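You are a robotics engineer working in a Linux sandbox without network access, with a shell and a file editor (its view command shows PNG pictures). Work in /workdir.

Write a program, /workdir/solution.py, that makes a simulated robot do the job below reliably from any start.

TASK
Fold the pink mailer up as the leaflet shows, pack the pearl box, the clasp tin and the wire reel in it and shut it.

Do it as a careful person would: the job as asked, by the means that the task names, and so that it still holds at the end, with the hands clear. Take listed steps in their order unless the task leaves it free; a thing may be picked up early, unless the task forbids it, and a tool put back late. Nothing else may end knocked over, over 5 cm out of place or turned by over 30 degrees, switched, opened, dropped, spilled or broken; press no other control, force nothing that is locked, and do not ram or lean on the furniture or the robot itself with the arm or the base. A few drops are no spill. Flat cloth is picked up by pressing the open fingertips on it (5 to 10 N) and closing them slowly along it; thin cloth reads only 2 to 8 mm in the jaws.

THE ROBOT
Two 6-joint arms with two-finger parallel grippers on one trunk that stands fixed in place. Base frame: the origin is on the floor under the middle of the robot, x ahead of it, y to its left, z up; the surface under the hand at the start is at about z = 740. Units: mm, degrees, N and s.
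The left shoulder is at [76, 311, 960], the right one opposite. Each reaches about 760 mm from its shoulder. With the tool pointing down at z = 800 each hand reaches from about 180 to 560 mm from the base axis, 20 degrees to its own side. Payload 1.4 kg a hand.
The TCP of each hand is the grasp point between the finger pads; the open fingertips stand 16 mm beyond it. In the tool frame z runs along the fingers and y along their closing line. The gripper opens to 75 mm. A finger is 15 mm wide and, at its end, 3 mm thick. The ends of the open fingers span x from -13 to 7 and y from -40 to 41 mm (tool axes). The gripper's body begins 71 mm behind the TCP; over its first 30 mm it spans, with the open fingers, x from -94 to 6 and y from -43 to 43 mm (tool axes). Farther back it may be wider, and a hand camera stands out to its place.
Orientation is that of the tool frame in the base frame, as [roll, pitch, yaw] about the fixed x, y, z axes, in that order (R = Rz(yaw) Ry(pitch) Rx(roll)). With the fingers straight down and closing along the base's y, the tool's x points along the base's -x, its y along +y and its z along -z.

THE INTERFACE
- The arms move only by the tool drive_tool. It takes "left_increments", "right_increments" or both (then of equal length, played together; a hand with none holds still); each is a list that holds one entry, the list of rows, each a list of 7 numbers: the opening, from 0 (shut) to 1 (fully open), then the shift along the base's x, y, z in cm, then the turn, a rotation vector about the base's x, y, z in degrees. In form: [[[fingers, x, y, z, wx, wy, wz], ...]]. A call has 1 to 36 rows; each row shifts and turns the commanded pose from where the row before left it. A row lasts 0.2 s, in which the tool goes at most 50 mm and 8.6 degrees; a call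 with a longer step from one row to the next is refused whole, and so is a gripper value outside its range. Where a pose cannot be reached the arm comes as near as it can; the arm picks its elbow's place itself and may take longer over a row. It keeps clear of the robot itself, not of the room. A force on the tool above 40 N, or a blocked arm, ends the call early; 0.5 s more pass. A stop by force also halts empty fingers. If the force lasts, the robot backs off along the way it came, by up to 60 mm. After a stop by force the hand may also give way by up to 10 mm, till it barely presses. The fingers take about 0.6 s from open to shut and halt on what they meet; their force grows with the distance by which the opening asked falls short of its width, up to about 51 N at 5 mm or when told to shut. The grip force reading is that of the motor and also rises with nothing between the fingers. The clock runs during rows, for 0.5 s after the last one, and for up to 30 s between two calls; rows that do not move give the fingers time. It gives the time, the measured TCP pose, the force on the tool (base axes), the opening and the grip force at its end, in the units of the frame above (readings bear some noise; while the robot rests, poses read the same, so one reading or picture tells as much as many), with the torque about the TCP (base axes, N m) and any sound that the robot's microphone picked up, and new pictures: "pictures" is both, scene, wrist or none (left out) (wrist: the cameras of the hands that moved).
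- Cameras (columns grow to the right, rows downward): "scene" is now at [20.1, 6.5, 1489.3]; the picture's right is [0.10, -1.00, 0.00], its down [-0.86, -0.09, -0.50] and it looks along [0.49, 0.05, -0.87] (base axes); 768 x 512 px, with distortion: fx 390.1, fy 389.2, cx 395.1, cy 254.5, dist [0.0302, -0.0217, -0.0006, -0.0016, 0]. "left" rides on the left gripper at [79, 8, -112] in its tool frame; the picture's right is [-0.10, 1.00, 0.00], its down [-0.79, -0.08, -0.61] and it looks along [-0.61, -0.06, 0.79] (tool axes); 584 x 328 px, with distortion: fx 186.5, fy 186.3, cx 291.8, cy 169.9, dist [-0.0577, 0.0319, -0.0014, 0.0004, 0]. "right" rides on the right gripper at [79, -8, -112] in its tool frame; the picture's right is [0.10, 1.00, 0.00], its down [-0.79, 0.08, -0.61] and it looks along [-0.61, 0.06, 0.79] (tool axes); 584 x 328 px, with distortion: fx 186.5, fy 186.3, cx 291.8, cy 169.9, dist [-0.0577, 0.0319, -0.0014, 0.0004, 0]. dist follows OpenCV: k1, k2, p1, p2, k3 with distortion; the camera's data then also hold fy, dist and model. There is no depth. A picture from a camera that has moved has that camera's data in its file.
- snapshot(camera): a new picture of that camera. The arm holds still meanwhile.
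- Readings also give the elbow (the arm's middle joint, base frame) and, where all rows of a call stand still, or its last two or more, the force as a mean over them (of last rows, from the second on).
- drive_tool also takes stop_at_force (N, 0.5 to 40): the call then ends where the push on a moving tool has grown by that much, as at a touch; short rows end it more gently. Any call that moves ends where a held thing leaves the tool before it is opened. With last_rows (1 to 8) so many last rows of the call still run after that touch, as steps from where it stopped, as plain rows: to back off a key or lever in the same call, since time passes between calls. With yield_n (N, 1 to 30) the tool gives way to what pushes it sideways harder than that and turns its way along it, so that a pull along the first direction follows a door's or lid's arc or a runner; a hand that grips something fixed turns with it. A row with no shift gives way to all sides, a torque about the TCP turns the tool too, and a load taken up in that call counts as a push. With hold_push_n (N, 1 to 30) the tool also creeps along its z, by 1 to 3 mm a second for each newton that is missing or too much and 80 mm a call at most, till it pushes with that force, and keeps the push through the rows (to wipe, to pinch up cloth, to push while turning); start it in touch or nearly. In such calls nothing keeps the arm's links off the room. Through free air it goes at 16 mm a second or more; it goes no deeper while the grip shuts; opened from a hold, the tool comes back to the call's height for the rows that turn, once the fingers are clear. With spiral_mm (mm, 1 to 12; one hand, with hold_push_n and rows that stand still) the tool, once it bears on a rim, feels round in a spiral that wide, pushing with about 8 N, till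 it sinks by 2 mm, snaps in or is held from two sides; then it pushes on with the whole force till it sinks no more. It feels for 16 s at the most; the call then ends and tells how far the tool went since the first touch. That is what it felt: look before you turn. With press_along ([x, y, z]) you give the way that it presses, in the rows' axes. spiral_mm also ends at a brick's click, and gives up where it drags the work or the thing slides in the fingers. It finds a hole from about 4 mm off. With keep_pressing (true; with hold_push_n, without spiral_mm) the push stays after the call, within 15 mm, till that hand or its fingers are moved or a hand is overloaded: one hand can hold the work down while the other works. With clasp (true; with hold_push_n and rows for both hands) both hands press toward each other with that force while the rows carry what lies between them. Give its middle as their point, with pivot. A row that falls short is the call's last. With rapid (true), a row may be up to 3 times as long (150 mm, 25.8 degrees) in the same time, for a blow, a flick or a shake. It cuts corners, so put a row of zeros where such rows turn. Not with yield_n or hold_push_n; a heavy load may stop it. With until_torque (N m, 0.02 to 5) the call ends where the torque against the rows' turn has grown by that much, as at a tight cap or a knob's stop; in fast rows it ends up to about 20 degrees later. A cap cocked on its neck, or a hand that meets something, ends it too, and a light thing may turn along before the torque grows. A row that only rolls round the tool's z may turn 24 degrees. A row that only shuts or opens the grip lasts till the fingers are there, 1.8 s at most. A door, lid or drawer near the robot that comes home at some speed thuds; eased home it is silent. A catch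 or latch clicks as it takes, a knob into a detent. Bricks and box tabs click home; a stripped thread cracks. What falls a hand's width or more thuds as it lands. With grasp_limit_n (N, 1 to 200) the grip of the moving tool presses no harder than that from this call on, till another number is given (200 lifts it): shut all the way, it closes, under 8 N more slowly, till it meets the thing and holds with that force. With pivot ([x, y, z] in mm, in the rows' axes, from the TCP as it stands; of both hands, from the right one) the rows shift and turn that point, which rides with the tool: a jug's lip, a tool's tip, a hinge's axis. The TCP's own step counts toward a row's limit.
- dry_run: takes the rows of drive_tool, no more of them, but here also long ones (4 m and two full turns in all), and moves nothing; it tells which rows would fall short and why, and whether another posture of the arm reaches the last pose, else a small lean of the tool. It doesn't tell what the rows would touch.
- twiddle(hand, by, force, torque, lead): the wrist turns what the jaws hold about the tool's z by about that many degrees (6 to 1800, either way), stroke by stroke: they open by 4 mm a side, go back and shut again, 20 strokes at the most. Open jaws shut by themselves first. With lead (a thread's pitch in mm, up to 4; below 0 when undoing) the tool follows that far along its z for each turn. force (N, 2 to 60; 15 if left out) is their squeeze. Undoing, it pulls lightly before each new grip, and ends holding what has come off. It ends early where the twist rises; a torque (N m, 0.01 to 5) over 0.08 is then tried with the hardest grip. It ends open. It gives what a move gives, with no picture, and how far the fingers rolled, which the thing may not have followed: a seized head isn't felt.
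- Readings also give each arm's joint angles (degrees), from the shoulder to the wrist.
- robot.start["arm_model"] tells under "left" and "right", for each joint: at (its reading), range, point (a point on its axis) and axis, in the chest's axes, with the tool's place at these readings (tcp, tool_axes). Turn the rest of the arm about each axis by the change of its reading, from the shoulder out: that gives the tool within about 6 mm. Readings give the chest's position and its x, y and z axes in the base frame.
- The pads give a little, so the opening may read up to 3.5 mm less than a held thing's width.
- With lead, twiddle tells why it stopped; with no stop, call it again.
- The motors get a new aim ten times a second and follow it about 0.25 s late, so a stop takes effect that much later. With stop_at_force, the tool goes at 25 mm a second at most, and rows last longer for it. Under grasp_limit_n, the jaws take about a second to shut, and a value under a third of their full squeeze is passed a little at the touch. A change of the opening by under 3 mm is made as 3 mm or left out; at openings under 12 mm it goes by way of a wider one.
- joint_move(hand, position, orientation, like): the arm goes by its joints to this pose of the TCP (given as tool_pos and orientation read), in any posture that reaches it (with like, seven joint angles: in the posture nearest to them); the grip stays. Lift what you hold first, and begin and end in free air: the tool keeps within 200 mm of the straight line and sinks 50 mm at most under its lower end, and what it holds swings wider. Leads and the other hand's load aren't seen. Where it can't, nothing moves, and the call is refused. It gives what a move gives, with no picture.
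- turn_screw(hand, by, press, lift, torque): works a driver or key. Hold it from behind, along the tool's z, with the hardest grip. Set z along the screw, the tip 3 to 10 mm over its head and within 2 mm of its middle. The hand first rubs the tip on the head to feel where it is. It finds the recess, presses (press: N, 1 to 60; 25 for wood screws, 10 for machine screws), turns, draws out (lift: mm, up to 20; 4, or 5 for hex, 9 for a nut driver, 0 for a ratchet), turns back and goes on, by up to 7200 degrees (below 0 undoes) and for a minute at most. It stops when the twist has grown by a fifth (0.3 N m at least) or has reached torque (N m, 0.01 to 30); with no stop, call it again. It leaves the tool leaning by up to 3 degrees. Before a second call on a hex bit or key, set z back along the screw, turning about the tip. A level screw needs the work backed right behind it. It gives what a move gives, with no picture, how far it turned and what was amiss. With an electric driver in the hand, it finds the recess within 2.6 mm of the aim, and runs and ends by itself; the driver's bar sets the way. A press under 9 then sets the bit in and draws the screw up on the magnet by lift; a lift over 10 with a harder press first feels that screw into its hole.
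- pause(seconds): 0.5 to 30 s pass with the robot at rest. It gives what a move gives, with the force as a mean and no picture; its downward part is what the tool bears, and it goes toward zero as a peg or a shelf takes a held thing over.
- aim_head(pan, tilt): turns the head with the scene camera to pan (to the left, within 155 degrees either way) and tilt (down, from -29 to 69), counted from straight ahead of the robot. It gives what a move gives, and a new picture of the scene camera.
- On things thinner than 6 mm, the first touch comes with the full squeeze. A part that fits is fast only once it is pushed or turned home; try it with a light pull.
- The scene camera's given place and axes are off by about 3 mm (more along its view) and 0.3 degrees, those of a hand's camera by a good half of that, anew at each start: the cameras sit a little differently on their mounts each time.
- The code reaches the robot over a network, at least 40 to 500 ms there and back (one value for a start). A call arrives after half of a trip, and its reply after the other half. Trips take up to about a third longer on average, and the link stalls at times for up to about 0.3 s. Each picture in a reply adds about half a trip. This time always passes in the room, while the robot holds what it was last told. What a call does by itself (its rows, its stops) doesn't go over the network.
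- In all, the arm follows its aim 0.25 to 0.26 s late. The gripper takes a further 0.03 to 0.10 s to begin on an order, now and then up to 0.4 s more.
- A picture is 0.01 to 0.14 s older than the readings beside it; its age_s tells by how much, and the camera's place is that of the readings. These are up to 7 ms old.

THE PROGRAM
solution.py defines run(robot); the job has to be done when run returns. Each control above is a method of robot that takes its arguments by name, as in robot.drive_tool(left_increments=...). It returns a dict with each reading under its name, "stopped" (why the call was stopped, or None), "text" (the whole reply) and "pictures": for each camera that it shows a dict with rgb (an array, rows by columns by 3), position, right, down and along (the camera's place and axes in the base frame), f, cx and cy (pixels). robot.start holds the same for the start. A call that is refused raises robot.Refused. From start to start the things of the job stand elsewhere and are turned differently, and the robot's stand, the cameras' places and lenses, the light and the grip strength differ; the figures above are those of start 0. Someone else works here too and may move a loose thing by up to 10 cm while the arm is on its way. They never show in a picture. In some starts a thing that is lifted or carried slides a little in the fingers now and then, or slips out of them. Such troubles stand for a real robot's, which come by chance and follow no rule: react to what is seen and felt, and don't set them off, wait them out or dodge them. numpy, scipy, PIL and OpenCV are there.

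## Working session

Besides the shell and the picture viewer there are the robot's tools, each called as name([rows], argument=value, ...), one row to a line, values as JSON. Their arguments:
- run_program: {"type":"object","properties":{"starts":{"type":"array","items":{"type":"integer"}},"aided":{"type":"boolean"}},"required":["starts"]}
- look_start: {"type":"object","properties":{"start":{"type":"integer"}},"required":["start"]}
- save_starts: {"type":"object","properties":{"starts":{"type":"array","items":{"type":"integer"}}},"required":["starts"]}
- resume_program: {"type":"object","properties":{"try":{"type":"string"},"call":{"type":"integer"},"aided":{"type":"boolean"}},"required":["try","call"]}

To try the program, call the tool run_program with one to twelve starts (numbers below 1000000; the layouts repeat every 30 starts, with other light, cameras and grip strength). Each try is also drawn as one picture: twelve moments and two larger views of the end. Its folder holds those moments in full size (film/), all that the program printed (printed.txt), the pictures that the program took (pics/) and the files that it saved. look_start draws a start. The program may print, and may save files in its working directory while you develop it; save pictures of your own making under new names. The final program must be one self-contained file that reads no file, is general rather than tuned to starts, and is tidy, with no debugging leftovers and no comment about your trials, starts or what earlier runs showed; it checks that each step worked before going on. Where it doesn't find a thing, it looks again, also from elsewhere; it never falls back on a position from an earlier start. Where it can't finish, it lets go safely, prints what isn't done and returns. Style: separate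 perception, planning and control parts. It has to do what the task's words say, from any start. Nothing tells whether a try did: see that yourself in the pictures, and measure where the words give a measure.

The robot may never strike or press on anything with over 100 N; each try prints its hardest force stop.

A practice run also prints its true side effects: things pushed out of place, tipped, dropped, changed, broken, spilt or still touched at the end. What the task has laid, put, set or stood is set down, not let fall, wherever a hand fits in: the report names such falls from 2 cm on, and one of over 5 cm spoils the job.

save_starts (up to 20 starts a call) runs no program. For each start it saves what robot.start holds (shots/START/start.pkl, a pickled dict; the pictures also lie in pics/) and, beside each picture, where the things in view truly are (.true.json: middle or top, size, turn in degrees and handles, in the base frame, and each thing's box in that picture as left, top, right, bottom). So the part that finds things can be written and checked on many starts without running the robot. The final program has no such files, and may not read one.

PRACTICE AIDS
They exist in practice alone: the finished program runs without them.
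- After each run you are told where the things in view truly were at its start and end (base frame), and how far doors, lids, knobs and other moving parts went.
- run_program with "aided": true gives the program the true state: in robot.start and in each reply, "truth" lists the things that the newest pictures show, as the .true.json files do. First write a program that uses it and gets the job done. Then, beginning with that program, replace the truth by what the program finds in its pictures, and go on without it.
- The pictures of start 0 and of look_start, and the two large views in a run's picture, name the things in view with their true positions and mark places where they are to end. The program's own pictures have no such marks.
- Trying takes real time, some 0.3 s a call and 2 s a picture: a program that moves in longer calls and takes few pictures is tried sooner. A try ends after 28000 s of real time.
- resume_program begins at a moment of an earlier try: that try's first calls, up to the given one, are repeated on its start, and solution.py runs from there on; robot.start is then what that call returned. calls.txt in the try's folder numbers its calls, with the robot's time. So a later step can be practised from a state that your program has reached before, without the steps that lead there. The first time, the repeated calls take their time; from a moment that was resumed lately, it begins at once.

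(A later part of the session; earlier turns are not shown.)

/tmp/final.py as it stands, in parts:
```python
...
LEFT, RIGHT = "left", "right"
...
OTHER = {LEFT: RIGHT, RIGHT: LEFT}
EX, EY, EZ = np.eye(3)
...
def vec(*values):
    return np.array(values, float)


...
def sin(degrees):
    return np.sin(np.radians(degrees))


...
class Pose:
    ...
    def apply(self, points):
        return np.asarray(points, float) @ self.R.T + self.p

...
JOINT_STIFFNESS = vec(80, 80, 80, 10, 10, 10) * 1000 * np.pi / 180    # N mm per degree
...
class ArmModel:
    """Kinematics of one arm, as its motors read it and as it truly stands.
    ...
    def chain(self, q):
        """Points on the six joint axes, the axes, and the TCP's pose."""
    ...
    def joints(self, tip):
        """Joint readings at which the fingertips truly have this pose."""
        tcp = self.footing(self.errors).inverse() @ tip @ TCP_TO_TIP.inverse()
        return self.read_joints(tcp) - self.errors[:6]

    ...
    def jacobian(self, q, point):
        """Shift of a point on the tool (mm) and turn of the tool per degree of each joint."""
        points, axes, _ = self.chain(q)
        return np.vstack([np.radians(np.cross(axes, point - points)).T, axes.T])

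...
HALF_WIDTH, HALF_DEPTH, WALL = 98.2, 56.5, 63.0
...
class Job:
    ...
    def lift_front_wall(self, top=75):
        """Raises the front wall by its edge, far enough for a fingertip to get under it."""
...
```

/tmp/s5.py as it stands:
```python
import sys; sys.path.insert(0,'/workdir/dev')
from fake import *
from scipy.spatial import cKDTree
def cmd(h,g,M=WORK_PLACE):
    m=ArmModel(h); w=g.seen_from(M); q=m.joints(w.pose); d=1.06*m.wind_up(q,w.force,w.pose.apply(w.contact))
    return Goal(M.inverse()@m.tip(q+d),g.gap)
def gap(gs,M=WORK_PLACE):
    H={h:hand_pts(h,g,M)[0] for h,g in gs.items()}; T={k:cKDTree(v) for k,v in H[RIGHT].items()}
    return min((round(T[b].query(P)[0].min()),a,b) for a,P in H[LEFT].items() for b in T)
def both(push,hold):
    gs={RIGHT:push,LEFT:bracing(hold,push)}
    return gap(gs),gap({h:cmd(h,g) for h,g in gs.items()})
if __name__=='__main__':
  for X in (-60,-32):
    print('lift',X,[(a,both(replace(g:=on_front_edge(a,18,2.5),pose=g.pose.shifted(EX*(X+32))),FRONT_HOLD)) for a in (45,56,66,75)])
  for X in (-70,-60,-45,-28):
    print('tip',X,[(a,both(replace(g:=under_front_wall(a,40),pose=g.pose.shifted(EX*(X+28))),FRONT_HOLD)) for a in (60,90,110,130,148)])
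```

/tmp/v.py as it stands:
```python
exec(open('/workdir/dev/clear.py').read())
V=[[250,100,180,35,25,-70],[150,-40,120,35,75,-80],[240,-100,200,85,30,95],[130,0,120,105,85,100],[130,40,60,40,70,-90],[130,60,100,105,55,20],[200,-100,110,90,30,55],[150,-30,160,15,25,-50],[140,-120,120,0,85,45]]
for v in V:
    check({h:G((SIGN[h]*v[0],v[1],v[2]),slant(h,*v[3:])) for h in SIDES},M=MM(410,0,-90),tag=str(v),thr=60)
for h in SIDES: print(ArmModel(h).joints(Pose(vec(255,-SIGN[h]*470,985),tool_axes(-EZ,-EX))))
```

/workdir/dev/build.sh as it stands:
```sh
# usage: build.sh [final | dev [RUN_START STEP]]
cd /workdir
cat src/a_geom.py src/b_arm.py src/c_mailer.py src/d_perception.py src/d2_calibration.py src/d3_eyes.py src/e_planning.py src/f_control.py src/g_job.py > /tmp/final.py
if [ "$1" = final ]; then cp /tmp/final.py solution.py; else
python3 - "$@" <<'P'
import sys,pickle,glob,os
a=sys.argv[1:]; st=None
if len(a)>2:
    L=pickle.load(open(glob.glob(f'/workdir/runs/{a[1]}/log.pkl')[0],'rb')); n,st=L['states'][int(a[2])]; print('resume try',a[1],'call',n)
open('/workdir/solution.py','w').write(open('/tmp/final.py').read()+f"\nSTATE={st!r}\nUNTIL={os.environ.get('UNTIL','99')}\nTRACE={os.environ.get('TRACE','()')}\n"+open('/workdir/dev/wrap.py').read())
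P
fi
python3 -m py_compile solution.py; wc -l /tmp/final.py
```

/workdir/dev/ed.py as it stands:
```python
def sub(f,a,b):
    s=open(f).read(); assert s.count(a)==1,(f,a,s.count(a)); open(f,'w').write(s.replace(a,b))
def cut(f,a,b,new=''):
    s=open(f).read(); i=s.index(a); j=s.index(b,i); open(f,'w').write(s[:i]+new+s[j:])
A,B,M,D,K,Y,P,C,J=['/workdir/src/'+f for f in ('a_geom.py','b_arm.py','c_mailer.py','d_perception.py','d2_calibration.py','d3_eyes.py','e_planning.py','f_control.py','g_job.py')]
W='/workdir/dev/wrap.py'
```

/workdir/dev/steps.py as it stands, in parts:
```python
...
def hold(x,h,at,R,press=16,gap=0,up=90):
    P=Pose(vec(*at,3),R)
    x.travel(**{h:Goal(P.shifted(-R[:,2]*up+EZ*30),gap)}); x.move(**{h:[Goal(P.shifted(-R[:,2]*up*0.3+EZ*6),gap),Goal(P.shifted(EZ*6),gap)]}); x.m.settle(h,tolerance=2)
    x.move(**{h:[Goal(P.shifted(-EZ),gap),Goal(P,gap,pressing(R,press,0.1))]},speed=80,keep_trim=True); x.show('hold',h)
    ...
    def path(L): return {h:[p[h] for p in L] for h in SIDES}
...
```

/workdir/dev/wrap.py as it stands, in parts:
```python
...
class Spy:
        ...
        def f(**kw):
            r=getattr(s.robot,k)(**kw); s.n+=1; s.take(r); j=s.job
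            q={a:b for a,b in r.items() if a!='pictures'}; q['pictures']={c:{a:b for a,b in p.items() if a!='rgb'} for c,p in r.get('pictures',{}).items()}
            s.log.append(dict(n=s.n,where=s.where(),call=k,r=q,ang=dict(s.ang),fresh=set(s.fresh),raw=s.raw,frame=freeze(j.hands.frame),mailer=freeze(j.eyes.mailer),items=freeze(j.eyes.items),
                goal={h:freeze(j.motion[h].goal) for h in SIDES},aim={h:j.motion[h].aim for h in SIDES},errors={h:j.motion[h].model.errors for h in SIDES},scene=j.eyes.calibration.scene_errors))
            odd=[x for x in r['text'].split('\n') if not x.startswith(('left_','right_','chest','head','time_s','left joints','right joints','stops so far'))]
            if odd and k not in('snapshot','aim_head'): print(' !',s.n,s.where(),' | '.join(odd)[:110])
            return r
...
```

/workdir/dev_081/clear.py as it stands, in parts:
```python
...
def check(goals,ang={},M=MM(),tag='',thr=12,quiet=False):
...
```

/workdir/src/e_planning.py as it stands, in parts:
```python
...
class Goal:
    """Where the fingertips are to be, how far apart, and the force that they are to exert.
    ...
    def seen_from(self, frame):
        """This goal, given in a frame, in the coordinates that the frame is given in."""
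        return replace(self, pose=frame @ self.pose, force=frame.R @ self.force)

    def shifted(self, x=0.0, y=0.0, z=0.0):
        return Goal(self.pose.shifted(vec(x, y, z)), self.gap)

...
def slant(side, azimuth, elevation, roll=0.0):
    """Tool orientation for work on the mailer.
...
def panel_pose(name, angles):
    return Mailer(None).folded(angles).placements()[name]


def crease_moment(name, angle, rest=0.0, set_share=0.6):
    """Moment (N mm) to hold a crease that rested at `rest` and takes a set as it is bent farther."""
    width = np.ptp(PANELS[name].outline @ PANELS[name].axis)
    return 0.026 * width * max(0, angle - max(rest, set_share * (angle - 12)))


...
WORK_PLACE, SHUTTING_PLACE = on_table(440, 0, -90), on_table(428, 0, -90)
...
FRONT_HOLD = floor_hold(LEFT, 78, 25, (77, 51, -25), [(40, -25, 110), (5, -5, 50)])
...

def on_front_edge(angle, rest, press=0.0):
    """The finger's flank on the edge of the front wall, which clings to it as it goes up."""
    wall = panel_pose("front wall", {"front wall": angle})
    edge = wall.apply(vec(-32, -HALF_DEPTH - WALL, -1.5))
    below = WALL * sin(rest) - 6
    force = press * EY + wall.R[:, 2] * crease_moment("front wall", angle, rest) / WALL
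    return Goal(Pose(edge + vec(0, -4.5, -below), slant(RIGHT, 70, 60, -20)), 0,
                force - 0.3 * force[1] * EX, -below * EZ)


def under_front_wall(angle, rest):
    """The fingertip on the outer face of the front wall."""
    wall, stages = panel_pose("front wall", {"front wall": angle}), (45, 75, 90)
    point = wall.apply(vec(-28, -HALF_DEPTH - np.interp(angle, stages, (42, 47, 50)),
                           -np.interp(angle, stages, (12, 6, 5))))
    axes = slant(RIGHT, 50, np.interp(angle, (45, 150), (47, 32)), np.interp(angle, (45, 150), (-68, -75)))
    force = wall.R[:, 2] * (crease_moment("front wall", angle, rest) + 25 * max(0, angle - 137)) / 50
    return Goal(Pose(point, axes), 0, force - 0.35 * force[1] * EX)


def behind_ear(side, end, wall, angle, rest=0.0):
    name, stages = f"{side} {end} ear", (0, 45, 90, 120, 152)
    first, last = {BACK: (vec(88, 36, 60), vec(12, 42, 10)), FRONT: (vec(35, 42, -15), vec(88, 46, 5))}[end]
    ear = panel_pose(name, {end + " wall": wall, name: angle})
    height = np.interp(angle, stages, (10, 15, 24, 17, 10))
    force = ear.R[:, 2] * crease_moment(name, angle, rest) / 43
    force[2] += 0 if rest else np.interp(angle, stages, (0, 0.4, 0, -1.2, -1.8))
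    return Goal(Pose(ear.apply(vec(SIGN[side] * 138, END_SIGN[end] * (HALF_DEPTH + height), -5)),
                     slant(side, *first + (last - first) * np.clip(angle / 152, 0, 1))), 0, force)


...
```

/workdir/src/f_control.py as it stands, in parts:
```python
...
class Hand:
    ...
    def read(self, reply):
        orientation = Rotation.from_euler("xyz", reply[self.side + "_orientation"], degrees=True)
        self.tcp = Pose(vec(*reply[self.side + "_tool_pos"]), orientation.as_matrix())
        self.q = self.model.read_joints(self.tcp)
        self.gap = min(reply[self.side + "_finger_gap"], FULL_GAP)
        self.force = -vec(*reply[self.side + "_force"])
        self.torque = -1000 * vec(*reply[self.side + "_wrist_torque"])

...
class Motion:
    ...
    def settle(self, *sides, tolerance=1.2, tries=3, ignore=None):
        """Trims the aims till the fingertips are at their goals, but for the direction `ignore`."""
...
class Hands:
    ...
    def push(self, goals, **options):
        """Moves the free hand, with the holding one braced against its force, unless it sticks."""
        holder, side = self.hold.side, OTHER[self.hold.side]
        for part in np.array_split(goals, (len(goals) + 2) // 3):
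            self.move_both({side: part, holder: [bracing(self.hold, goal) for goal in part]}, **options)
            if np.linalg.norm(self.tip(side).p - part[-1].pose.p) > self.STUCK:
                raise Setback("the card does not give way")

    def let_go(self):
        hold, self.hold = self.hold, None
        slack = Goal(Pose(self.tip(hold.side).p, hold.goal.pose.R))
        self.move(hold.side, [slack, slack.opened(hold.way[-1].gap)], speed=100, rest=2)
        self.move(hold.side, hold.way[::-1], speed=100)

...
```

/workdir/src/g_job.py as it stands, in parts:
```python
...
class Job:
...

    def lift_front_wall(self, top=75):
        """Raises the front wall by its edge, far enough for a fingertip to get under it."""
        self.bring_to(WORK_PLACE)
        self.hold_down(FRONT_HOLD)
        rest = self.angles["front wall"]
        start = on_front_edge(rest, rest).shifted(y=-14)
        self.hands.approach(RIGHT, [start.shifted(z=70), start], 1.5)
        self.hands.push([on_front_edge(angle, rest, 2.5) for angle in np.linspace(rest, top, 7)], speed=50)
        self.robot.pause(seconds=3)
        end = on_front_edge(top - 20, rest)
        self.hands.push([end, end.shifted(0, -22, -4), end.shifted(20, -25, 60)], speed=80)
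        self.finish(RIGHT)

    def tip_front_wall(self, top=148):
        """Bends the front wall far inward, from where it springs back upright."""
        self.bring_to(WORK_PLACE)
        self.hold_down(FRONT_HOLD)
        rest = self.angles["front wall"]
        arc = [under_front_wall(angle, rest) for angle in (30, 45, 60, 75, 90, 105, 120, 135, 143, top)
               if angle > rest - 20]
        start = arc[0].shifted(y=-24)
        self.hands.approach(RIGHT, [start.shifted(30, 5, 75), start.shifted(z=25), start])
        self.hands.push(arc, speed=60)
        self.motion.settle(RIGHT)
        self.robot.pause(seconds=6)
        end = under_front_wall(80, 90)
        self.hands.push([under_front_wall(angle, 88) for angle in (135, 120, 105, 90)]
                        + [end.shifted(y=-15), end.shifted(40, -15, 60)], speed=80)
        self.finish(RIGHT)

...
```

```bash
cd /workdir && python3 - <<'E'
exec(open('dev/ed.py').read())
cut(P,'def under_front_wall','def behind_ear','''def under_front_wall(angle, rest):
    """The fingertip on the outer face of the front wall, near its edge."""
    wall, stages = panel_pose("front wall", {"front wall": angle}), (45, 75, 150)
    point = wall.apply(vec(-33, -HALF_DEPTH - np.interp(angle, stages, (50, 54, 54)),
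                           -np.interp(angle, stages, (8, 3, 3))))
    axes = slant(RIGHT, 50, np.interp(angle, stages, (47, 43, 32)), np.interp(angle, stages, (-68, -70, -75)))
    force = wall.R[:, 2] * (crease_moment("front wall", angle, rest) + 25 * max(0, angle - 137)) / 50
    return Goal(Pose(point, axes), 0, force - 0.35 * force[1] * EX)


''')
sub(C,'''    def let_go(self):''','''    def push_closely(self, goals, **options):
        """As push, with the fingertip's place made good at every goal."""
        for goal in goals:
            self.push([goal], keep_trim=True, **options)
            self.motion.settle(OTHER[self.hold.side], tolerance=2, tries=1)

    def let_go(self):''')
sub(J,'''(30, 45, 60, 75, 90, 105, 120, 135, 143, top)''','''(30, 45, 60, 75, 87, 98, 109, 120, 131, 141, top)''')
sub(J,'''        self.hands.push(arc, speed=60)
''','''        self.hands.push_closely(arc, speed=60)
''')
E
TRACE='(5,)' UNTIL=5 sh dev/build.sh dev 086_start8 5; python3 - <<'E'
import sys; sys.path.insert(0,'/tmp')
from s5 import *
print([(a,both(under_front_wall(a,40),FRONT_HOLD)) for a in (60,90,110,130,148)])
E
```

```text
resume try 086_start8 call 233
2149 /tmp/final.py
[(60, ((71, 'body', 'finger'), (25, 'body', 'tip'))), (90, ((47, 'body', 'finger'), (26, 'body', 'tip'))), (110, ((38, 'body', 'finger'), (25, 'body', 'tip'))), (130, ((36, 'body', 'finger'), (32, 'body', 'finger'))), (148, ((39, 'finger', 'tip'), (33, 'body', 'body')))]
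```

resume_program(try="086_start8", call=233, aided=true)

```text
start 8: the program ran to its end; ended at 650 s after 143 calls; force stops 0; side effects: none; picture: runs/093_start8/film.png
truly, at the start (base frame, mm): pink mailer middle [394.0, -21.0, 741.0], turned -88.0 degrees; pearl box middle [666.0, 266.0, 748.0], turned 91.0 degrees; pink mailer inside top [398.0, -21.0, 743.0], turned -88.0 degrees; clasp tin middle [423.0, 296.0, 748.0], turned 148.0 degrees; wire reel middle [491.0, -398.0, 748.0], turned 29.0 degrees; pink mailer right wall top middle [400.0, -186.0, 741.0], turned to 0.0 degrees (shut 90.0, open 0.0); pink mailer right outer wall middle [399.0, -151.0, 741.0], turned to -0.0 degrees (shut 90.0, open 0.0); pink mailer right front ear middle [312.0, -144.0, 741.0], turned to -0.0 degrees (shut 90.0, open 0.0); pink mailer right inner wall middle [402.0, -220.0, 741.0], turned to 0.0 degrees (shut 90.0, open 0.0); pink mailer left front ear middle [303.0, 95.0, 741.0], turned to -0.0 degrees (shut 90.0, open 0.0); pink mailer left outer wall middle [389.0, 109.0, 741.0], turned to -0.0 degrees (shut 90.0, open 0.0); pink mailer left wall top middle [387.0, 144.0, 741.0], turned to 0.0 degrees (shut 90.0, open 0.0); pink mailer right back ear middle [485.0, -138.0, 741.0], turned to 0.0 degrees (shut 90.0, open 0.0); pink mailer left inner wall middle [386.0, 178.0, 741.0], turned to 0.0 degrees (shut 90.0, open 0.0); pink mailer front wall middle [306.0, -25.0, 741.0], turned to 0.0 degrees (shut 90.0, open 0.0); pink mailer left back ear middle [476.0, 102.0, 741.0], turned to 0.0 degrees (shut 90.0, open 0.0)
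truly, at the end (base frame, mm): pink mailer middle [447.0, -2.0, 741.0], turned -89.0 degrees; pink mailer inside top [451.0, -2.0, 743.0], turned -89.0 degrees; clasp tin middle [423.0, 436.0, 748.0], turned 169.0 degrees; wire reel middle [435.0, -467.0, 748.0], turned 33.0 degrees; pink mailer left lid wing middle [515.0, 109.0, 859.0], turned to 0.1 degrees (shut 90.0, open 0.0); pink mailer right lid wing middle [520.0, -111.0, 859.0], turned to -1.8 degrees (shut 90.0, open 0.0); pink mailer left inner wall middle [443.0, 195.0, 751.0], turned to 18.2 degrees (shut 90.0, open 0.0); pink mailer right inner wall middle [451.0, -200.0, 752.0], turned to 19.3 degrees (shut 90.0, open 0.0); pink mailer right front ear middle [372.0, -124.0, 763.0], turned to 0.0 degrees (shut 90.0, open 0.0); pink mailer left front ear middle [367.0, 116.0, 763.0], turned to -0.2 degrees (shut 90.0, open 0.0); pink mailer left wall top middle [444.0, 162.0, 742.0], turned to 0.3 degrees (shut 90.0, open 0.0); pink mailer right wall top middle [451.0, -167.0, 742.0], turned to 0.1 degrees (shut 90.0, open 0.0); pink mailer left outer wall middle [445.0, 128.0, 742.0], turned to 0.1 degrees (shut 90.0, open 0.0); pink mailer right outer wall middle [450.0, -132.0, 742.0], turned to 0.0 degrees (shut 90.0, open 0.0); pink mailer left back ear middle [509.0, 118.0, 771.0], turned to -11.1 degrees (shut 90.0, open 0.0); pink mailer right back ear middle [513.0, -121.0, 771.0], turned to -8.3 degrees (shut 90.0, open 0.0)
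truly, parts that move: pink mailer right wall top turns from 90 (shut) to 0 (open) degrees: 0 at the start, 0 to 0.1 on the way, 0.1 at the end; pink mailer right outer wall turns from 90 (shut) to 0 (open) degrees: -0 at the start, -0 to -0 on the way, 0 at the end; pink mailer right front ear turns from 90 (shut) to 0 (open) degrees: -0 at the start, -0 to -0 on the way, 0 at the end; pink mailer right inner wall turns from 90 (shut) to 0 (open) degrees: 0 at the start, 0 to 19.4 on the way, 19.3 at the end; pink mailer left front ear turns from 90 (shut) to 0 (open) degrees: -0 at the start, -0.2 to -0 on the way, -0.2 at the end; pink mailer left outer wall turns from 90 (shut) to 0 (open) degrees: -0 at the start, -0 to 0.1 on the way, 0.1 at the end; pink mailer left wall top turns from 90 (shut) to 0 (open) degrees: 0 at the start, 0 to 0.4 on the way, 0.3 at the end; pink mailer right back ear turns from 90 (shut) to 0 (open) degrees: 0 at the start, -8.3 to 0 on the way, -8.3 at the end
 setback 351 tip_front_wall the card does not give way
 redo 376 front wall does not stay up FW 45/45 LFE -0/-0 RFE 1/0 BW 79/84 lid 6/0
FAILED step 5 376 Failure('the front wall does not stay up')
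calls 376 t 648 cpu 5
```

```bash
cd /workdir && python3 dev/v.py 093_start8 304 356 lr FW,BW; cat runs/093_start8/verbose.txt
```

```text
304 hold_down l[-85 19 51] e[-2 -1 -2] F[1 -1 -1] g0 r[201 -49 190] e[-1 0 0] F[0 0 0] g0 => [444, 0] -90 t0 BW85 FW34
306 hold_down l[-81 24 8] e[-3 -1 -1] F[2 2 -2] g0 r[201 -49 190] e[-1 0 0] F[-1 -1 1] g0 => [444, 0] -90 t0 BW85 FW34
308 hold_down l[-77 23 7] e[1 -2 -2] F[1 1 -1] g0 r[201 -49 190] e[-1 0 0] F[1 -1 0] g0 => [444, 0] -90 t0 BW85 FW34
310 hold_down l[-76 27 11] e[2 2 2] F[-1 0 0] g0 r[201 -49 190] e[-1 0 0] F[1 0 0] g0 => [444, 0] -90 t0 BW85 FW34
312 hold_down l[-78 26 9] e[0 1 0] F[-1 0 -2] g0 r[201 -49 190] e[-1 0 0] F[1 -1 0] g0 => [444, 0] -90 t0 BW85 FW34
314 hold_down l[-77 28 6] e[1 3 4] F[-1 1 -2] g0 r[201 -49 190] e[-1 0 0] F[0 0 -1] g0 => [444, -1] -91 t0 BW84 FW34
316 hold_down l[-75 27 6] e[3 2 3] F[2 -1 -17] g0 r[201 -49 190] e[-1 0 0] F[0 -1 1] g0 => [444, -1] -91 t0 BW84 FW34
318 tip_front l[-75 27 6] e[3 2 3] F[1 1 -17] g0 r[-4 -123 91] e[-1 -1 -4] F[3 -1 2] g0 => [444, -1] -91 t0 BW84 FW34
320 tip_front l[-75 26 6] e[3 1 3] F[1 0 -16] g0 r[-35 -128 43] e[-2 -1 -2] F[1 0 -2] g0 => [444, -1] -91 t0 BW84 FW34
322 tip_front l[-75 26 6] e[3 1 3] F[1 1 -16] g0 r[-35 -128 18] e[-2 -1 -2] F[-1 0 -1] g0 => [444, -1] -91 t0 BW84 FW34
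324 tip_front l[-75 26 6] e[3 1 3] F[0 1 -16] g0 r[-32 -129 16] e[1 -1 -4] F[0 1 4] g0 => [444, -1] -91 t0 BW84 FW34
326 tip_front l[-75 26 6] e[3 1 3] F[1 0 -16] g0 r[-32 -129 17] e[1 -1 -2] F[-1 1 -1] g0 => [444, -1] -91 t0 BW84 FW34
328 tip_front l[-75 26 6] e[3 1 3] F[0 1 -16] g0 r[-32 -127 20] e[1 0 0] F[1 0 2] g0 => [444, -1] -91 t0 BW84 FW34
330 tip_front l[-75 26 6] e[3 1 3] F[2 1 -16] g0 r[-34 -104 24] e[-1 0 4] F[-3 2 -2] g0 => [445, -1] -91 t0 BW84 FW35
332 tip_front l[-75 26 6] e[3 1 3] F[1 0 -17] g0 r[-33 -104 20] e[0 0 1] F[-1 2 -1] g0 => [445, -1] -91 t0 BW84 FW34
334 tip_front l[-75 27 6] e[3 2 3] F[3 1 -16] g0 r[-32 -98 28] e[1 0 -4] F[1 0 0] g0 => [445, -1] -91 t0 BW84 FW43
336 tip_front l[-75 27 6] e[3 2 3] F[1 0 -16] g0 r[-33 -97 30] e[0 0 -1] F[1 0 1] g0 => [445, -1] -91 t0 BW84 FW44
338 tip_front l[-74 26 6] e[4 1 3] F[0 -2 -14] g0 r[-31 -85 44] e[2 2 0] F[1 1 4] g0 => [445, -1] -90 t0 BW84 FW58
340 tip_front l[-74 26 6] e[4 1 3] F[3 -2 -15] g0 r[-33 -88 44] e[0 0 0] F[-4 3 1] g0 => [445, -1] -90 t0 BW84 FW58
342 tip_front l[-74 26 6] e[4 1 3] F[2 -2 -14] g0 r[-31 -75 50] e[2 -2 -3] F[-1 4 3] g0 => [445, -1] -90 t0 BW84 FW69
344 tip_front l[-74 26 6] e[4 1 3] F[2 -2 -13] g0 r[-31 -75 50] e[2 -1 -3] F[-1 2 3] g0 => [445, -1] -90 t0 BW84 FW69
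346 tip_front l[-73 27 6] e[5 2 3] F[2 -1 -13] g0 r[-28 -65 53] e[5 -3 -2] F[-2 3 1] g0 => [447, -2] -89 t1 BW84 FW79
348 tip_front l[-73 27 6] e[5 2 3] F[0 -3 -11] g0 r[-34 -58 59] e[-1 4 3] F[1 3 3] g0 => [447, -2] -89 t0 BW84 FW88
350 tip_front l[-73 27 6] e[5 2 3] F[2 -2 -13] g0 r[-42 -39 75] e[-9 13 19] F[-2 1 -2] g0 => [448, -2] -89 t0 BW84 FW45
352 fold_fron l[-73 27 6] e[5 2 3] F[3 -3 -12] g0 r[-45 -40 76] e[-3 -1 1] F[1 -1 0] g0 => [448, -2] -89 t0 BW84 FW45
354 fold_fron l[-73 27 6] e[5 2 3] F[3 -2 -14] g0 r[-28 -53 93] e[-2 -1 -1] F[-2 1 -1] g0 => [448, -2] -89 t0 BW84 FW45
356 fold_fron l[-73 27 6] e[5 2 3] F[2 -1 -13] g0 r[1 -81 146] e[-4 -3 -2] F[1 -2 1] g0
-- 5 folding the front wall up 233 530.5
300 fold_front_wall [441.   1.] -90 d[-3.  1.] -0 t0 FW 35/34 BW 80/85 lid 7/-1
 setback 351 tip_front_wall ('the card does not give way',)
376 fold_front_wall [444.  -1.] -89 d[-3.  1.] 0 t0 FW 45/45 LFE -0/-0 RFE 1/0 BW 79/84 lid 6/0
```

```bash
cd /workdir && cat > /tmp/s6.py <<'E'
import sys; sys.path.insert(0,'/tmp')
from s5 import *
np.set_printoptions(precision=1)
def comp(h,g,M=WORK_PLACE):
    m=ArmModel(h); w=g.seen_from(M); q=m.joints(w.pose); J=M.R.T@m.jacobian(q,w.pose.p)[:3]
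    return np.degrees(J@np.diag(1/JOINT_STIFFNESS)@J.T)
if __name__=='__main__':
  ang={'back wall':84,'left inner wall':20,'right inner wall':20,'left back ear':-8,'right back ear':-8}
  for az,el in ((0,30),(20,15),(20,30),(35,25),(50,25),(50,40),(70,25),(70,40),(70,60),(85,30),(85,45),(85,60),(95,45),(20,70),(20,88)):
    g=Goal(Pose(vec(-33,-50,52),slant(RIGHT,az,el,-70))); C=comp(RIGHT,g); print(az,el,C[:,1],C[:,2],ArmModel(RIGHT).joints(g.seen_from(WORK_PLACE).pose).round(),(ArmModel(RIGHT).chain(ArmModel(RIGHT).joints(g.seen_from(WORK_PLACE).pose))[0][4]).round())
E
python3 /tmp/s6.py
```

```text
0 30 [0.2 2.5 2. ] [-1.2  2.   5.1] [ 64.  45. 107.  -9. 141. -24.] [241.  77. 897.]
20 15 [1.  2.  1.7] [-1.9  1.7  5.9] [ 64.  51. 130. -70. 132. -56.] [214.  16. 854.]
20 30 [0.6 2.8 2.6] [-2.4  2.6  5.9] [ 62.  40. 125. -37. 125. -46.] [235.  24. 897.]
35 25 [1.1 3.2 2.9] [-3.1  2.9  7.4] [ 58.  41. 137. -61. 111. -60.] [236. -21. 883.]
50 25 [1.3 4.1 3.4] [-3.6  3.4  8.6] [ 51.  40. 142. -67.  91. -70.] [255. -59. 883.]
50 40 [0.4 5.  4.1] [-4.1  4.1  7.3] [ 51.  31. 133. -34.  91. -69.] [273. -37. 921.]
70 25 [1.2 5.7 3.7] [-3.6  3.7  8.7] [ 40.  39. 142. -63.  63. -83.] [ 294. -100.  883.]
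70 40 [0.3 6.3 4.2] [-4.3  4.2  7.4] [ 43.  30. 133. -30.  70. -88.] [304. -73. 921.]
70 60 [-0.8  6.8  3.8] [-3.8  3.8  5.3] [ 46.  31. 114.   8.  78. -91.] [322. -24. 957.]
85 30 [0.7 6.7 3.5] [-3.6  3.5  7.3] [  35.   35.  134.  -37.   48. -101.] [ 333. -111.  897.]
85 45 [-0.1  7.1  3.8] [-4.1  3.8  6.4] [  39.   30.  125.   -9.   59. -107.] [336. -79. 932.]
85 60 [-0.8  7.3  3.6] [-3.8  3.6  5.1] [  43.   31.  112.   14.   70. -108.] [339. -39. 957.]
95 45 [-0.3  7.3  3.3] [-3.9  3.3  5.9] [  36.   32.  119.    2.   53. -120.] [356. -87. 932.]
20 70 [-1.   6.1  2.6] [-1.7  2.6  3.8] [ 53.  44.  87.  33. 101. -39.] [331.  59. 968.]
20 88 [-1.   6.9  1.2] [-0.4  1.2  3.3] [ 49.  60.  55.  64.  91. -41.] [384.  78. 974.]
```

```bash
cd /workdir && cat > /tmp/s7.py <<'E'
import sys; sys.path.insert(0,'/tmp')
from s6 import *
np.set_printoptions(precision=0)
ang={'back wall':84,'left inner wall':20,'right inner wall':20,'left back ear':-8,'right back ear':-8}
def G(a,O,X=-36,r=48,rest=36):
    wall=panel_pose("front wall",{"front wall":a}); f=wall.R[:,2]*(crease_moment("front wall",a,rest)+25*max(0,a-137))/r
    return Goal(Pose(wall.apply(vec(X,-HALF_DEPTH-r,-4)),slant(RIGHT,*O)),0,f-0.35*f[1]*EX)
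for a,O in ((25,(55,30,60)),(25,(55,30,-70)),(45,(50,26,60)),(45,(50,26,-70)),(60,(40,24,60)),(60,(40,24,-70)),(75,(28,22,60)),(75,(28,22,-70)),(100,(20,22,60)),(100,(20,22,-70)),(100,(30,22,-70)),(125,(22,30,60)),(125,(32,28,-70)),(148,(25,38,60)),(148,(35,35,-70))):
    g=G(a,O); m=ArmModel(RIGHT); q=m.joints(g.seen_from(WORK_PLACE).pose); n=panel_pose("front wall",{"front wall":a}).R[:,2]
    check({RIGHT:g},{**ang,'front wall':max(a,36)},WORK_PLACE,f'{a} {O}',thr=20); print('    ',both(g,FRONT_HOLD),m.chain(q)[0][4],m.chain(q)[0][3],'off normal',np.degrees(np.arccos(n@g.pose.R[:,2])).round())
E
python3 /tmp/s7.py
```

```text
25 (55, 30, 60)  r q[ 40.  42. 143. -64.  77.  53.] mg24 wind0 | r.finger-front wall -13, r.body-front wall 5
     ((84, 'body', 'finger'), (61, 'body', 'tip')) [ 289. -106.  869.] [ 240. -147.  907.] off normal 104.0
25 (55, 30, -70)  r q[ 57.  44. 146. -69.  92. -69.] mg19 wind0 | r.wrist-plate 0, r.fore-plate 4, r.finger-front wall 5, r.cam-right front ear 10, r.cam-front wall 18, r.motor-plate 18
     ((104, 'body', 'finger'), (57, 'body', 'finger')) [217. -60. 863.] [ 182. -114.  900.] off normal 104.0
45 (50, 26, 60)  r q[ 41.  42. 145. -71.  82.  56.] mg16 wind10 | r.finger-front wall -8, r.body-front wall 9
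     ((78, 'body', 'finger'), (43, 'body', 'tip')) [ 280. -107.  873.] [ 230. -151.  906.] off normal 84.0
45 (50, 26, -70)  r q[ 58.  44. 145. -73.  97. -66.] mg14 wind9 | r.wrist-plate 0, r.finger-front wall 4, r.fore-plate 4, r.motor-plate 13, r.cam-right front ear 13, r.wx 19
     ((89, 'body', 'finger'), (38, 'body', 'finger')) [213. -55. 867.] [ 178. -111.  899.] off normal 84.0
60 (40, 24, 60)  r q[ 45.  42. 146. -74.  95.  62.] mg11 wind26 | r.finger-front wall -2, r.wrist-plate 16, r.body-front wall 17
     ((73, 'body', 'finger'), (27, 'body', 'tip')) [263. -96. 876.] [ 215. -144.  907.] off normal 66.0
60 (40, 24, -70)  r q[ 61.  44. 142. -70. 110. -61.] mg15 wind20 | r.wrist-plate 0, r.fore-plate 3, r.motor-plate 5, r.finger-front wall 8, r.wx 15
     ((76, 'body', 'finger'), (26, 'body', 'finger')) [206. -32. 870.] [174. -91. 901.] off normal 66.0
75 (28, 22, 60)  r q[ 50.  42. 146. -74. 111.  69.] mg10 wind32 | r.wrist-plate 4, r.finger-front wall 5, r.fore-plate 15
     ((67, 'body', 'finger'), (24, 'body', 'tip')) [246. -75. 877.] [ 203. -127.  906.] off normal 46.0
75 (28, 22, -70)  r q[ 64.  45. 135. -63. 123. -55.] mg22 wind22 | r.wrist-plate 0, r.fore-plate 2, r.motor-plate 4, r.finger-front wall 14, r.wx 14
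     ((63, 'body', 'finger'), (16, 'body', 'finger')) [203.  -1. 870.] [175. -61. 903.] off normal 46.0
100 (20, 22, 60)  r q[ 52.  41. 141. -67. 119.  73.] mg19 wind21 | r.wrist-plate 14, r.finger-front wall 14
     ((57, 'finger', 'tip'), (24, 'body', 'tip')) [252. -57. 879.] [ 211. -109.  911.] off normal 23.0
100 (20, 22, -70)  r q[ 64.  45. 128. -54. 130. -50.] mg32 wind13 | r.wrist-plate 3, r.fore-plate 7, r.finger-front wall 20
     ((45, 'body', 'finger'), (5, 'body', 'finger')) [221.  22. 872.] [192. -36. 908.] off normal 23.0
100 (30, 22, -70)  r q[ 61.  45. 134. -64. 118. -58.] mg22 wind15 | r.wrist-plate 0, r.fore-plate 6, r.finger-front wall 18
     ((49, 'body', 'finger'), (16, 'body', 'finger')) [225.  -7. 872.] [193. -65. 904.] off normal 31.0
125 (22, 30, 60)  r q[ 47.  38. 135. -50. 111.  73.] mg38 wind12 | r.finger-front wall 17
     ((46, 'finger', 'tip'), (40, 'body', 'finger')) [289. -56. 894.] [ 246. -102.  934.] off normal 19.0
125 (32, 28, -70)  r q[ 56.  42. 130. -53. 111. -58.] mg35 wind7 | r.finger-front wall 20
     ((36, 'body', 'finger'), (12, 'body', 'finger')) [255.  -7. 882.] [220. -60. 920.] off normal 28.0
148 (25, 38, 60)  r q[ 43.  38. 127. -36. 104.  71.] mg47 wind56 | r.finger-front wall 19
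     ((28, 'body', 'body'), (53, 'body', 'body')) [323. -55. 900.] [281. -94. 947.] off normal 26.0
148 (35, 35, -70)  r q[ 53.  42. 126. -41. 104. -60.] mg47 wind54 | r.finger-front wall 17
     ((24, 'body', 'body'), (9, 'body', 'body')) [283.  -7. 887.] [247. -55. 931.] off normal 33.0
```

```bash
cd /workdir && python3 - <<'E'
exec(open('dev/ed.py').read())
cut(P,'def under_front_wall','def behind_ear','''def under_front_wall(angle, rest):
    """The fingertip on the outer face of the front wall, turned so as to meet it end on."""
    def at(*values):
        return np.interp(angle, (45, 75, 100, 150), values)

    wall = panel_pose("front wall", {"front wall": angle})
    point = wall.apply(vec(-33, -HALF_DEPTH - at(44, 48, 50, 50), -at(13, 6, 3, 3)))
    axes = slant(RIGHT, at(45, 32, 28, 28), at(34, 28, 26, 38), at(0, 10, 20, 35))
    force = wall.R[:, 2] * (crease_moment("front wall", angle, rest) + 25 * max(0, angle - 137)) / 50
    return Goal(Pose(point, axes), 0, force - 0.35 * force[1] * EX)


''')
E
sh dev/build.sh final; cat > /tmp/s7.py <<'E'
import sys; sys.path.insert(0,'/tmp')
from s6 import *
np.set_printoptions(precision=0)
ang={'back wall':84,'left inner wall':20,'right inner wall':20,'left back ear':-8,'right back ear':-8}
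for a in (0,30,45,60,75,87,100,125,148):
    g=under_front_wall(a,36) if a else under_front_wall(30,36).shifted(y=-24); m=ArmModel(RIGHT); q=m.joints(g.seen_from(WORK_PLACE).pose); n=panel_pose("front wall",{"front wall":a}).R[:,2]
    check({RIGHT:g},{**ang,'front wall':max(a,36)},WORK_PLACE,f'{a}',thr=20); print('    ',g.pose.p,both(g,FRONT_HOLD),'off normal',np.degrees(np.arccos(n@g.pose.R[:,2])).round(),comp(RIGHT,g)[:,1].round(1)*10)
E
python3 /tmp/s7.py
```

```text
2151 /tmp/final.py
0  r q[ 56.  34. 144. -54.  99.   6.] mg31 wind0 | r.cam-table 5, r.finger-front wall 18, r.wrist-plate 19
     [ -33. -125.   12.] ((89, 'body', 'finger'), (62, 'body', 'finger')) off normal 124.0 [-1. 53. 34.]
30  r q[ 52.  36. 141. -52.  96.   4.] mg34 wind0 | r.finger-front wall -6, r.cam-table 5
     [ -33. -101.   12.] ((71, 'body', 'finger'), (48, 'body', 'finger')) off normal 101.0 [-0. 56. 37.]
45  r q[ 51.  33. 140. -49.  95.   4.] mg35 wind10 | r.finger-front wall -2, r.cam-table 16
     [-33. -97.  23.] ((65, 'body', 'finger'), (38, 'body', 'finger')) off normal 89.0 [ 0. 56. 37.]
60  r q[ 52.  32. 141. -51. 102.  12.] mg34 wind26 | r.finger-front wall 4
     [-33. -88.  37.] ((60, 'body', 'finger'), (28, 'body', 'tip')) off normal 71.0 [ 3. 51. 37.]
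75  r q[ 53.  32. 140. -53. 108.  20.] mg31 wind33 | r.finger-front wall 9
     [-33. -75.  46.] ((50, 'body', 'finger'), (24, 'body', 'tip')) off normal 53.0 [ 6. 47. 36.]
87  r q[ 51.  33. 139. -53. 109.  25.] mg31 wind31 | r.finger-front wall 11
     [-33. -64.  50.] ((43, 'body', 'finger'), (25, 'body', 'tip')) off normal 42.0 [ 7. 47. 37.]
100  r q[ 50.  34. 138. -54. 110.  30.] mg31 wind25 | r.finger-front wall 14
     [-33. -51.  51.] ((41, 'body', 'finger'), (26, 'body', 'tip')) off normal 31.0 [ 8. 46. 37.]
125  r q[ 46.  34. 131. -42. 105.  37.] mg44 wind12 | r.finger-front wall 18
     [-33. -30.  44.] ((44, 'body', 'finger'), (38, 'body', 'tip')) off normal 23.0 [ 5. 54. 42.]
148  r q[ 43.  37. 125. -33. 102.  44.] mg50 wind49 | r.finger-front wall 18
     [-33. -16.  31.] ((30, 'body', 'body'), (52, 'body', 'body')) off normal 27.0 [ 2. 61. 45.]
```

```bash
cd /workdir && python3 - <<'E'
exec(open('dev/ed.py').read())
sub(P,'at(34, 28, 26, 38)','at(38, 29, 26, 38)')
cut(C,'    def push_closely','    def let_go')
sub(J,'''        arc = [under_front_wall(angle, rest) for angle in (30, 45, 60, 75, 87, 98, 109, 120, 131, 141, top)
               if angle > rest - 20]
        start = arc[0].shifted(y=-24)
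''','''        arc = [under_front_wall(angle, rest) for angle in np.linspace(rest, top, 10)]
        start = arc[0].shifted(y=-26)
''')
sub(J,'self.hands.push_closely(arc','self.hands.push(arc')
sub(J,'def lift_front_wall(self, top=75)','def lift_front_wall(self, top=82)')
sub(P,'below = WALL * sin(rest) - 6','below = 14')
sub(P,'''    return Goal(Pose(edge + vec(0, -4.5, -below), slant(RIGHT, 70, 60, -20)), 0,
''','''    return Goal(Pose(np.maximum(edge + vec(0, -4.5, -below), (-np.inf, -np.inf, 6)), slant(RIGHT, 70, 60, -20)), 0,
''')
E
python3 - <<'E'
exec(open('/workdir/dev/ed.py').read())
sub(P,'below = 14','below = WALL * sin(min(rest, 22)) - 6')
sub(P,'np.maximum(edge + vec(0, -4.5, -below), (-np.inf, -np.inf, 6))','edge + vec(0, -4.5, -below)')
E
TRACE='(5,)' UNTIL=5 sh dev/build.sh dev 086_start8 5
```

```text
resume try 086_start8 call 233
2144 /tmp/final.py
```

resume_program(try="086_start8", call=233, aided=true)

```text
start 8: the program ran to its end; ended at 667 s after 152 calls; force stops 0; side effects: none; picture: runs/094_start8/film.png
truly, at the start (base frame, mm): pink mailer middle [394.0, -21.0, 741.0], turned -88.0 degrees; pearl box middle [666.0, 266.0, 748.0], turned 91.0 degrees; pink mailer inside top [398.0, -21.0, 743.0], turned -88.0 degrees; clasp tin middle [423.0, 296.0, 748.0], turned 148.0 degrees; wire reel middle [491.0, -398.0, 748.0], turned 29.0 degrees; pink mailer right wall top middle [400.0, -186.0, 741.0], turned to 0.0 degrees (shut 90.0, open 0.0); pink mailer right outer wall middle [399.0, -151.0, 741.0], turned to -0.0 degrees (shut 90.0, open 0.0); pink mailer right front ear middle [312.0, -144.0, 741.0], turned to -0.0 degrees (shut 90.0, open 0.0); pink mailer right inner wall middle [402.0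, -220.0, 741.0], turned to 0.0 degrees (shut 90.0, open 0.0); pink mailer left front ear middle [303.0, 95.0, 741.0], turned to -0.0 degrees (shut 90.0, open 0.0); pink mailer left outer wall middle [389.0, 109.0, 741.0], turned to -0.0 degrees (shut 90.0, open 0.0); pink mailer left wall top middle [387.0, 144.0, 741.0], turned to 0.0 degrees (shut 90.0, open 0.0); pink mailer right back ear middle [485.0, -138.0, 741.0], turned to 0.0 degrees (shut 90.0, open 0.0); pink mailer left inner wall middle [386.0, 178.0, 741.0], turned to 0.0 degrees (shut 90.0, open 0.0); pink mailer front wall middle [306.0, -25.0, 741.0], turned to 0.0 degrees (shut 90.0, open 0.0); pink mailer left back ear middle [476.0, 102.0, 741.0], turned to 0.0 degrees (shut 90.0, open 0.0)
truly, at the end (base frame, mm): pink mailer middle [448.0, -3.0, 741.0], turned -89.0 degrees; pink mailer inside top [452.0, -3.0, 743.0], turned -89.0 degrees; clasp tin middle [423.0, 436.0, 748.0], turned 169.0 degrees; wire reel middle [435.0, -467.0, 748.0], turned 33.0 degrees; pink mailer left lid wing middle [515.0, 108.0, 859.0], turned to 0.1 degrees (shut 90.0, open 0.0); pink mailer right lid wing middle [520.0, -112.0, 859.0], turned to -1.8 degrees (shut 90.0, open 0.0); pink mailer left front ear middle [384.0, 116.0, 771.0], turned to -4.5 degrees (shut 90.0, open 0.0); pink mailer right front ear middle [388.0, -124.0, 771.0], turned to -4.5 degrees (shut 90.0, open 0.0); pink mailer left inner wall middle [445.0, 194.0, 751.0], turned to 18.2 degrees (shut 90.0, open 0.0); pink mailer right inner wall middle [451.0, -200.0, 752.0], turned to 19.3 degrees (shut 90.0, open 0.0); pink mailer left wall top middle [445.0, 162.0, 742.0], turned to 0.3 degrees (shut 90.0, open 0.0); pink mailer right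 wall top middle [450.0, -168.0, 742.0], turned to 0.1 degrees (shut 90.0, open 0.0); pink mailer left outer wall middle [446.0, 127.0, 742.0], turned to 0.0 degrees (shut 90.0, open 0.0); pink mailer right outer wall middle [450.0, -133.0, 742.0], turned to 0.0 degrees (shut 90.0, open 0.0); pink mailer left back ear middle [510.0, 117.0, 771.0], turned to -11.1 degrees (shut 90.0, open 0.0); pink mailer right back ear middle [513.0, -122.0, 771.0], turned to -8.3 degrees (shut 90.0, open 0.0)
truly, parts that move: pink mailer right wall top turns from 90 (shut) to 0 (open) degrees: 0 at the start, 0 to 0.1 on the way, 0.1 at the end; pink mailer right outer wall turns from 90 (shut) to 0 (open) degrees: -0 at the start, -0 to -0 on the way, 0 at the end; pink mailer right front ear turns from 90 (shut) to 0 (open) degrees: -0 at the start, -16 to -0 on the way, -4.5 at the end; pink mailer right inner wall turns from 90 (shut) to 0 (open) degrees: 0 at the start, 0 to 19.4 on the way, 19.3 at the end; pink mailer left front ear turns from 90 (shut) to 0 (open) degrees: -0 at the start, -16 to -0 on the way, -4.5 at the end; pink mailer left outer wall turns from 90 (shut) to 0 (open) degrees: -0 at the start, -0 to -0 on the way, 0 at the end; pink mailer left wall top turns from 90 (shut) to 0 (open) degrees: 0 at the start, 0 to 0.4 on the way, 0.3 at the end; pink mailer right back ear turns from 90 (shut) to 0 (open) degrees: 0 at the start, -8.3 to 0 on the way, -8.3 at the end
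DONE calls 385 t 665 cpu 6
```

```bash
cd /workdir && python3 dev/v.py 094_start8 255 368 r FW,BW | grep -v "finish\|hold_down"; cat runs/094_start8/verbose.txt
```

```text
255 lift_fron r[-32 -136 2] e[0 -1 -4] F[-2 1 -2] g0 => [443, 0] -90 t0 BW85 FW17
257 lift_fron r[-32 -135 2] e[0 -1 -4] F[0 0 -1] g0 => [443, 0] -90 t0 BW85 FW17
259 lift_fron r[-31 -134 3] e[1 0 -3] F[1 -1 2] g0 => [443, 0] -90 t0 BW85 FW17
261 lift_fron r[-32 -134 7] e[0 0 1] F[1 0 1] g0 => [443, 0] -90 t0 BW85 FW17
263 lift_fron r[-39 -115 8] e[-7 5 2] F[-2 4 -2] g0 => [443, 0] -90 t0 BW85 FW13
265 lift_fron r[-39 -112 17] e[-7 3 1] F[-3 4 1] g0 => [443, 0] -90 t0 BW85 FW21
267 lift_fron r[-38 -108 26] e[-6 1 0] F[-1 4 1] g0 => [443, 0] -90 t0 BW85 FW30
269 lift_fron r[-38 -103 34] e[-6 -2 0] F[0 2 1] g0 => [443, 0] -90 t0 BW85 FW38
271 lift_fron r[-37 -99 38] e[-5 -7 -1] F[-3 9 -1] g0 => [443, 0] -90 t0 BW85 FW44
273 lift_fron r[-37 -90 46] e[-5 -8 2] F[-6 9 -5] g0 => [443, 0] -90 t0 BW85 FW55
275 lift_fron r[-39 -58 58] e[-7 13 11] F[-2 3 -3] g0 => [443, 0] -90 t0 BW85 FW86
277 lift_fron r[-39 -58 58] e[-7 14 11] F[-2 5 -2] g0
278 lift_fron r[-42 -86 45] e[-10 6 6] F[1 0 0] g0 => [443, 0] -90 t0 BW85 FW60
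280 lift_fron r[-32 -120 30] e[0 -6 -6] F[3 -2 1] g0 => [443, 0] -90 t0 BW85 FW48
282 lift_fron r[-13 -121 95] e[-1 -4 -5] F[1 0 2] g0 => [443, 0] -90 t0 BW85 FW48
316 tip_front r[-4 -118 97] e[-1 -2 -4] F[-2 0 0] g0 => [445, -1] -91 t0 BW84 FW48
318 tip_front r[-36 -125 48] e[-3 -4 -4] F[-1 0 -2] g0 => [445, -1] -91 t0 BW84 FW48
320 tip_front r[-37 -125 25] e[-4 -4 -1] F[0 0 -1] g0 => [445, -1] -91 t0 BW84 FW48
322 tip_front r[-33 -121 24] e[0 1 -3] F[-1 0 0] g0 => [445, -1] -91 t0 BW84 FW48
324 tip_front r[-32 -122 25] e[1 -1 -2] F[1 0 1] g0 => [445, -1] -91 t0 BW84 FW48
326 tip_front r[-32 -123 24] e[1 -1 -2] F[0 -1 -1] g0 => [445, -1] -91 t0 BW84 FW48
328 tip_front r[-35 -101 22] e[-2 -6 -5] F[-2 3 -2] g0 => [445, -1] -91 t0 BW84 FW48
330 tip_front r[-36 -90 34] e[-3 -2 -2] F[1 -1 0] g0 => [445, -1] -91 t0 BW84 FW60
332 tip_front r[-38 -78 46] e[-5 1 2] F[2 -1 3] g0 => [445, -1] -91 t0 BW84 FW71
334 tip_front r[-39 -70 51] e[-6 -2 2] F[1 2 3] g0 => [445, -1] -90 t0 BW84 FW80
336 tip_front r[-39 -61 52] e[-6 -3 0] F[-1 3 0] g0 => [447, -2] -89 t0 BW84 FW89
338 tip_front r[-40 -49 51] e[-7 -1 0] F[-1 3 -1] g0 => [447, -2] -89 t0 BW84 FW101
340 tip_front r[-40 -38 49] e[-7 0 1] F[-1 4 -2] g0 => [447, -2] -89 t0 BW84 FW112
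342 tip_front r[-41 -30 45] e[-8 0 1] F[-1 3 -2] g0 => [447, -2] -89 t0 BW84 FW122
344 tip_front r[-41 -23 40] e[-8 -1 3] F[1 3 -1] g0 => [447, -2] -89 t0 BW84 FW131
346 tip_front r[-42 -18 35] e[-9 -2 4] F[-2 6 -8] g0 => [447, -2] -89 t0 BW84 FW140
348 tip_front r[-41 -17 33] e[-8 -1 3] F[1 6 -9] g0 => [447, -2] -89 t0 BW84 FW142
350 tip_front r[-42 -17 33] e[-9 -1 3] F[2 4 -8] g0 => [447, -3] -89 t0 BW84 FW142
352 tip_front r[-42 -17 33] e[-9 -1 2] F[4 4 -9] g0 => [447, -3] -89 t0 BW84 FW142
354 tip_front r[-42 -17 33] e[-9 -1 2] F[3 5 -9] g0
355 tip_front r[-41 -20 38] e[-8 3 -1] F[1 1 -2] g0 => [447, -3] -89 t0 BW84 FW136
357 tip_front r[-39 -33 46] e[-6 1 -1] F[3 -1 0] g0 => [447, -3] -89 t0 BW84 FW120
359 tip_front r[-36 -45 49] e[-3 2 -2] F[1 0 0] g0 => [447, -3] -89 t0 BW84 FW107
361 tip_front r[-33 -64 45] e[0 -3 -6] F[0 -1 1] g0 => [447, -3] -89 t0 BW84 FW87
363 tip_front r[-33 -88 42] e[0 -3 -6] F[1 0 0] g0 => [447, -3] -89 t0 BW84 FW84
365 tip_front r[5 -88 105] e[-2 -2 -3] F[2 -1 2] g0 => [447, -3] -89 t0 BW84 FW84
-- 5 folding the front wall up 233 530.5
300 fold_front_wall [441.   1.] -90 d[-3.  2.] -0 t0 FW 48/47 BW 81/84 lid 5/0
385 fold_front_wall [445.  -1.] -89 d[-3.  2.] 0 t0 FW 84/84 LFE -4/-4 RFE -3/-4 BW 79/84 lid 6/0
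-- 6 folding the four ears in 385 665.1
```

```bash
cd /workdir && python3 - <<'E'
exec(open('dev/ed.py').read())
cut(P,'def on_front_edge','def under_front_wall','''def on_front_edge(angle, rest, press=0.0):
    """The finger's flank on the edge of the front wall, which clings to it as it goes up."""
    wall = panel_pose("front wall", {"front wall": angle})
    tip = wall.apply(vec(-32, -HALF_DEPTH - WALL, -1.5)) + vec(0, -4.5, -7)
    force = press * EY + wall.R[:, 2] * crease_moment("front wall", angle, rest) / WALL
    return Goal(Pose(tip, slant(RIGHT, 70, 60, -20)), 0, force - 0.25 * force[1] * EX, -7 * EZ)


''')
sub(P,'force - 0.35 * force[1] * EX)','force - 0.25 * force[1] * EX)')
sub(J,'start = on_front_edge(rest, rest).shifted(y=-14)','start = on_front_edge(max(12, rest - 5), rest).shifted(y=-14)')
sub(J,'def lift_front_wall(self, top=82)','def lift_front_wall(self, top=78)')
E
sh dev/build.sh dev
```

```text
2142 /tmp/final.py
```

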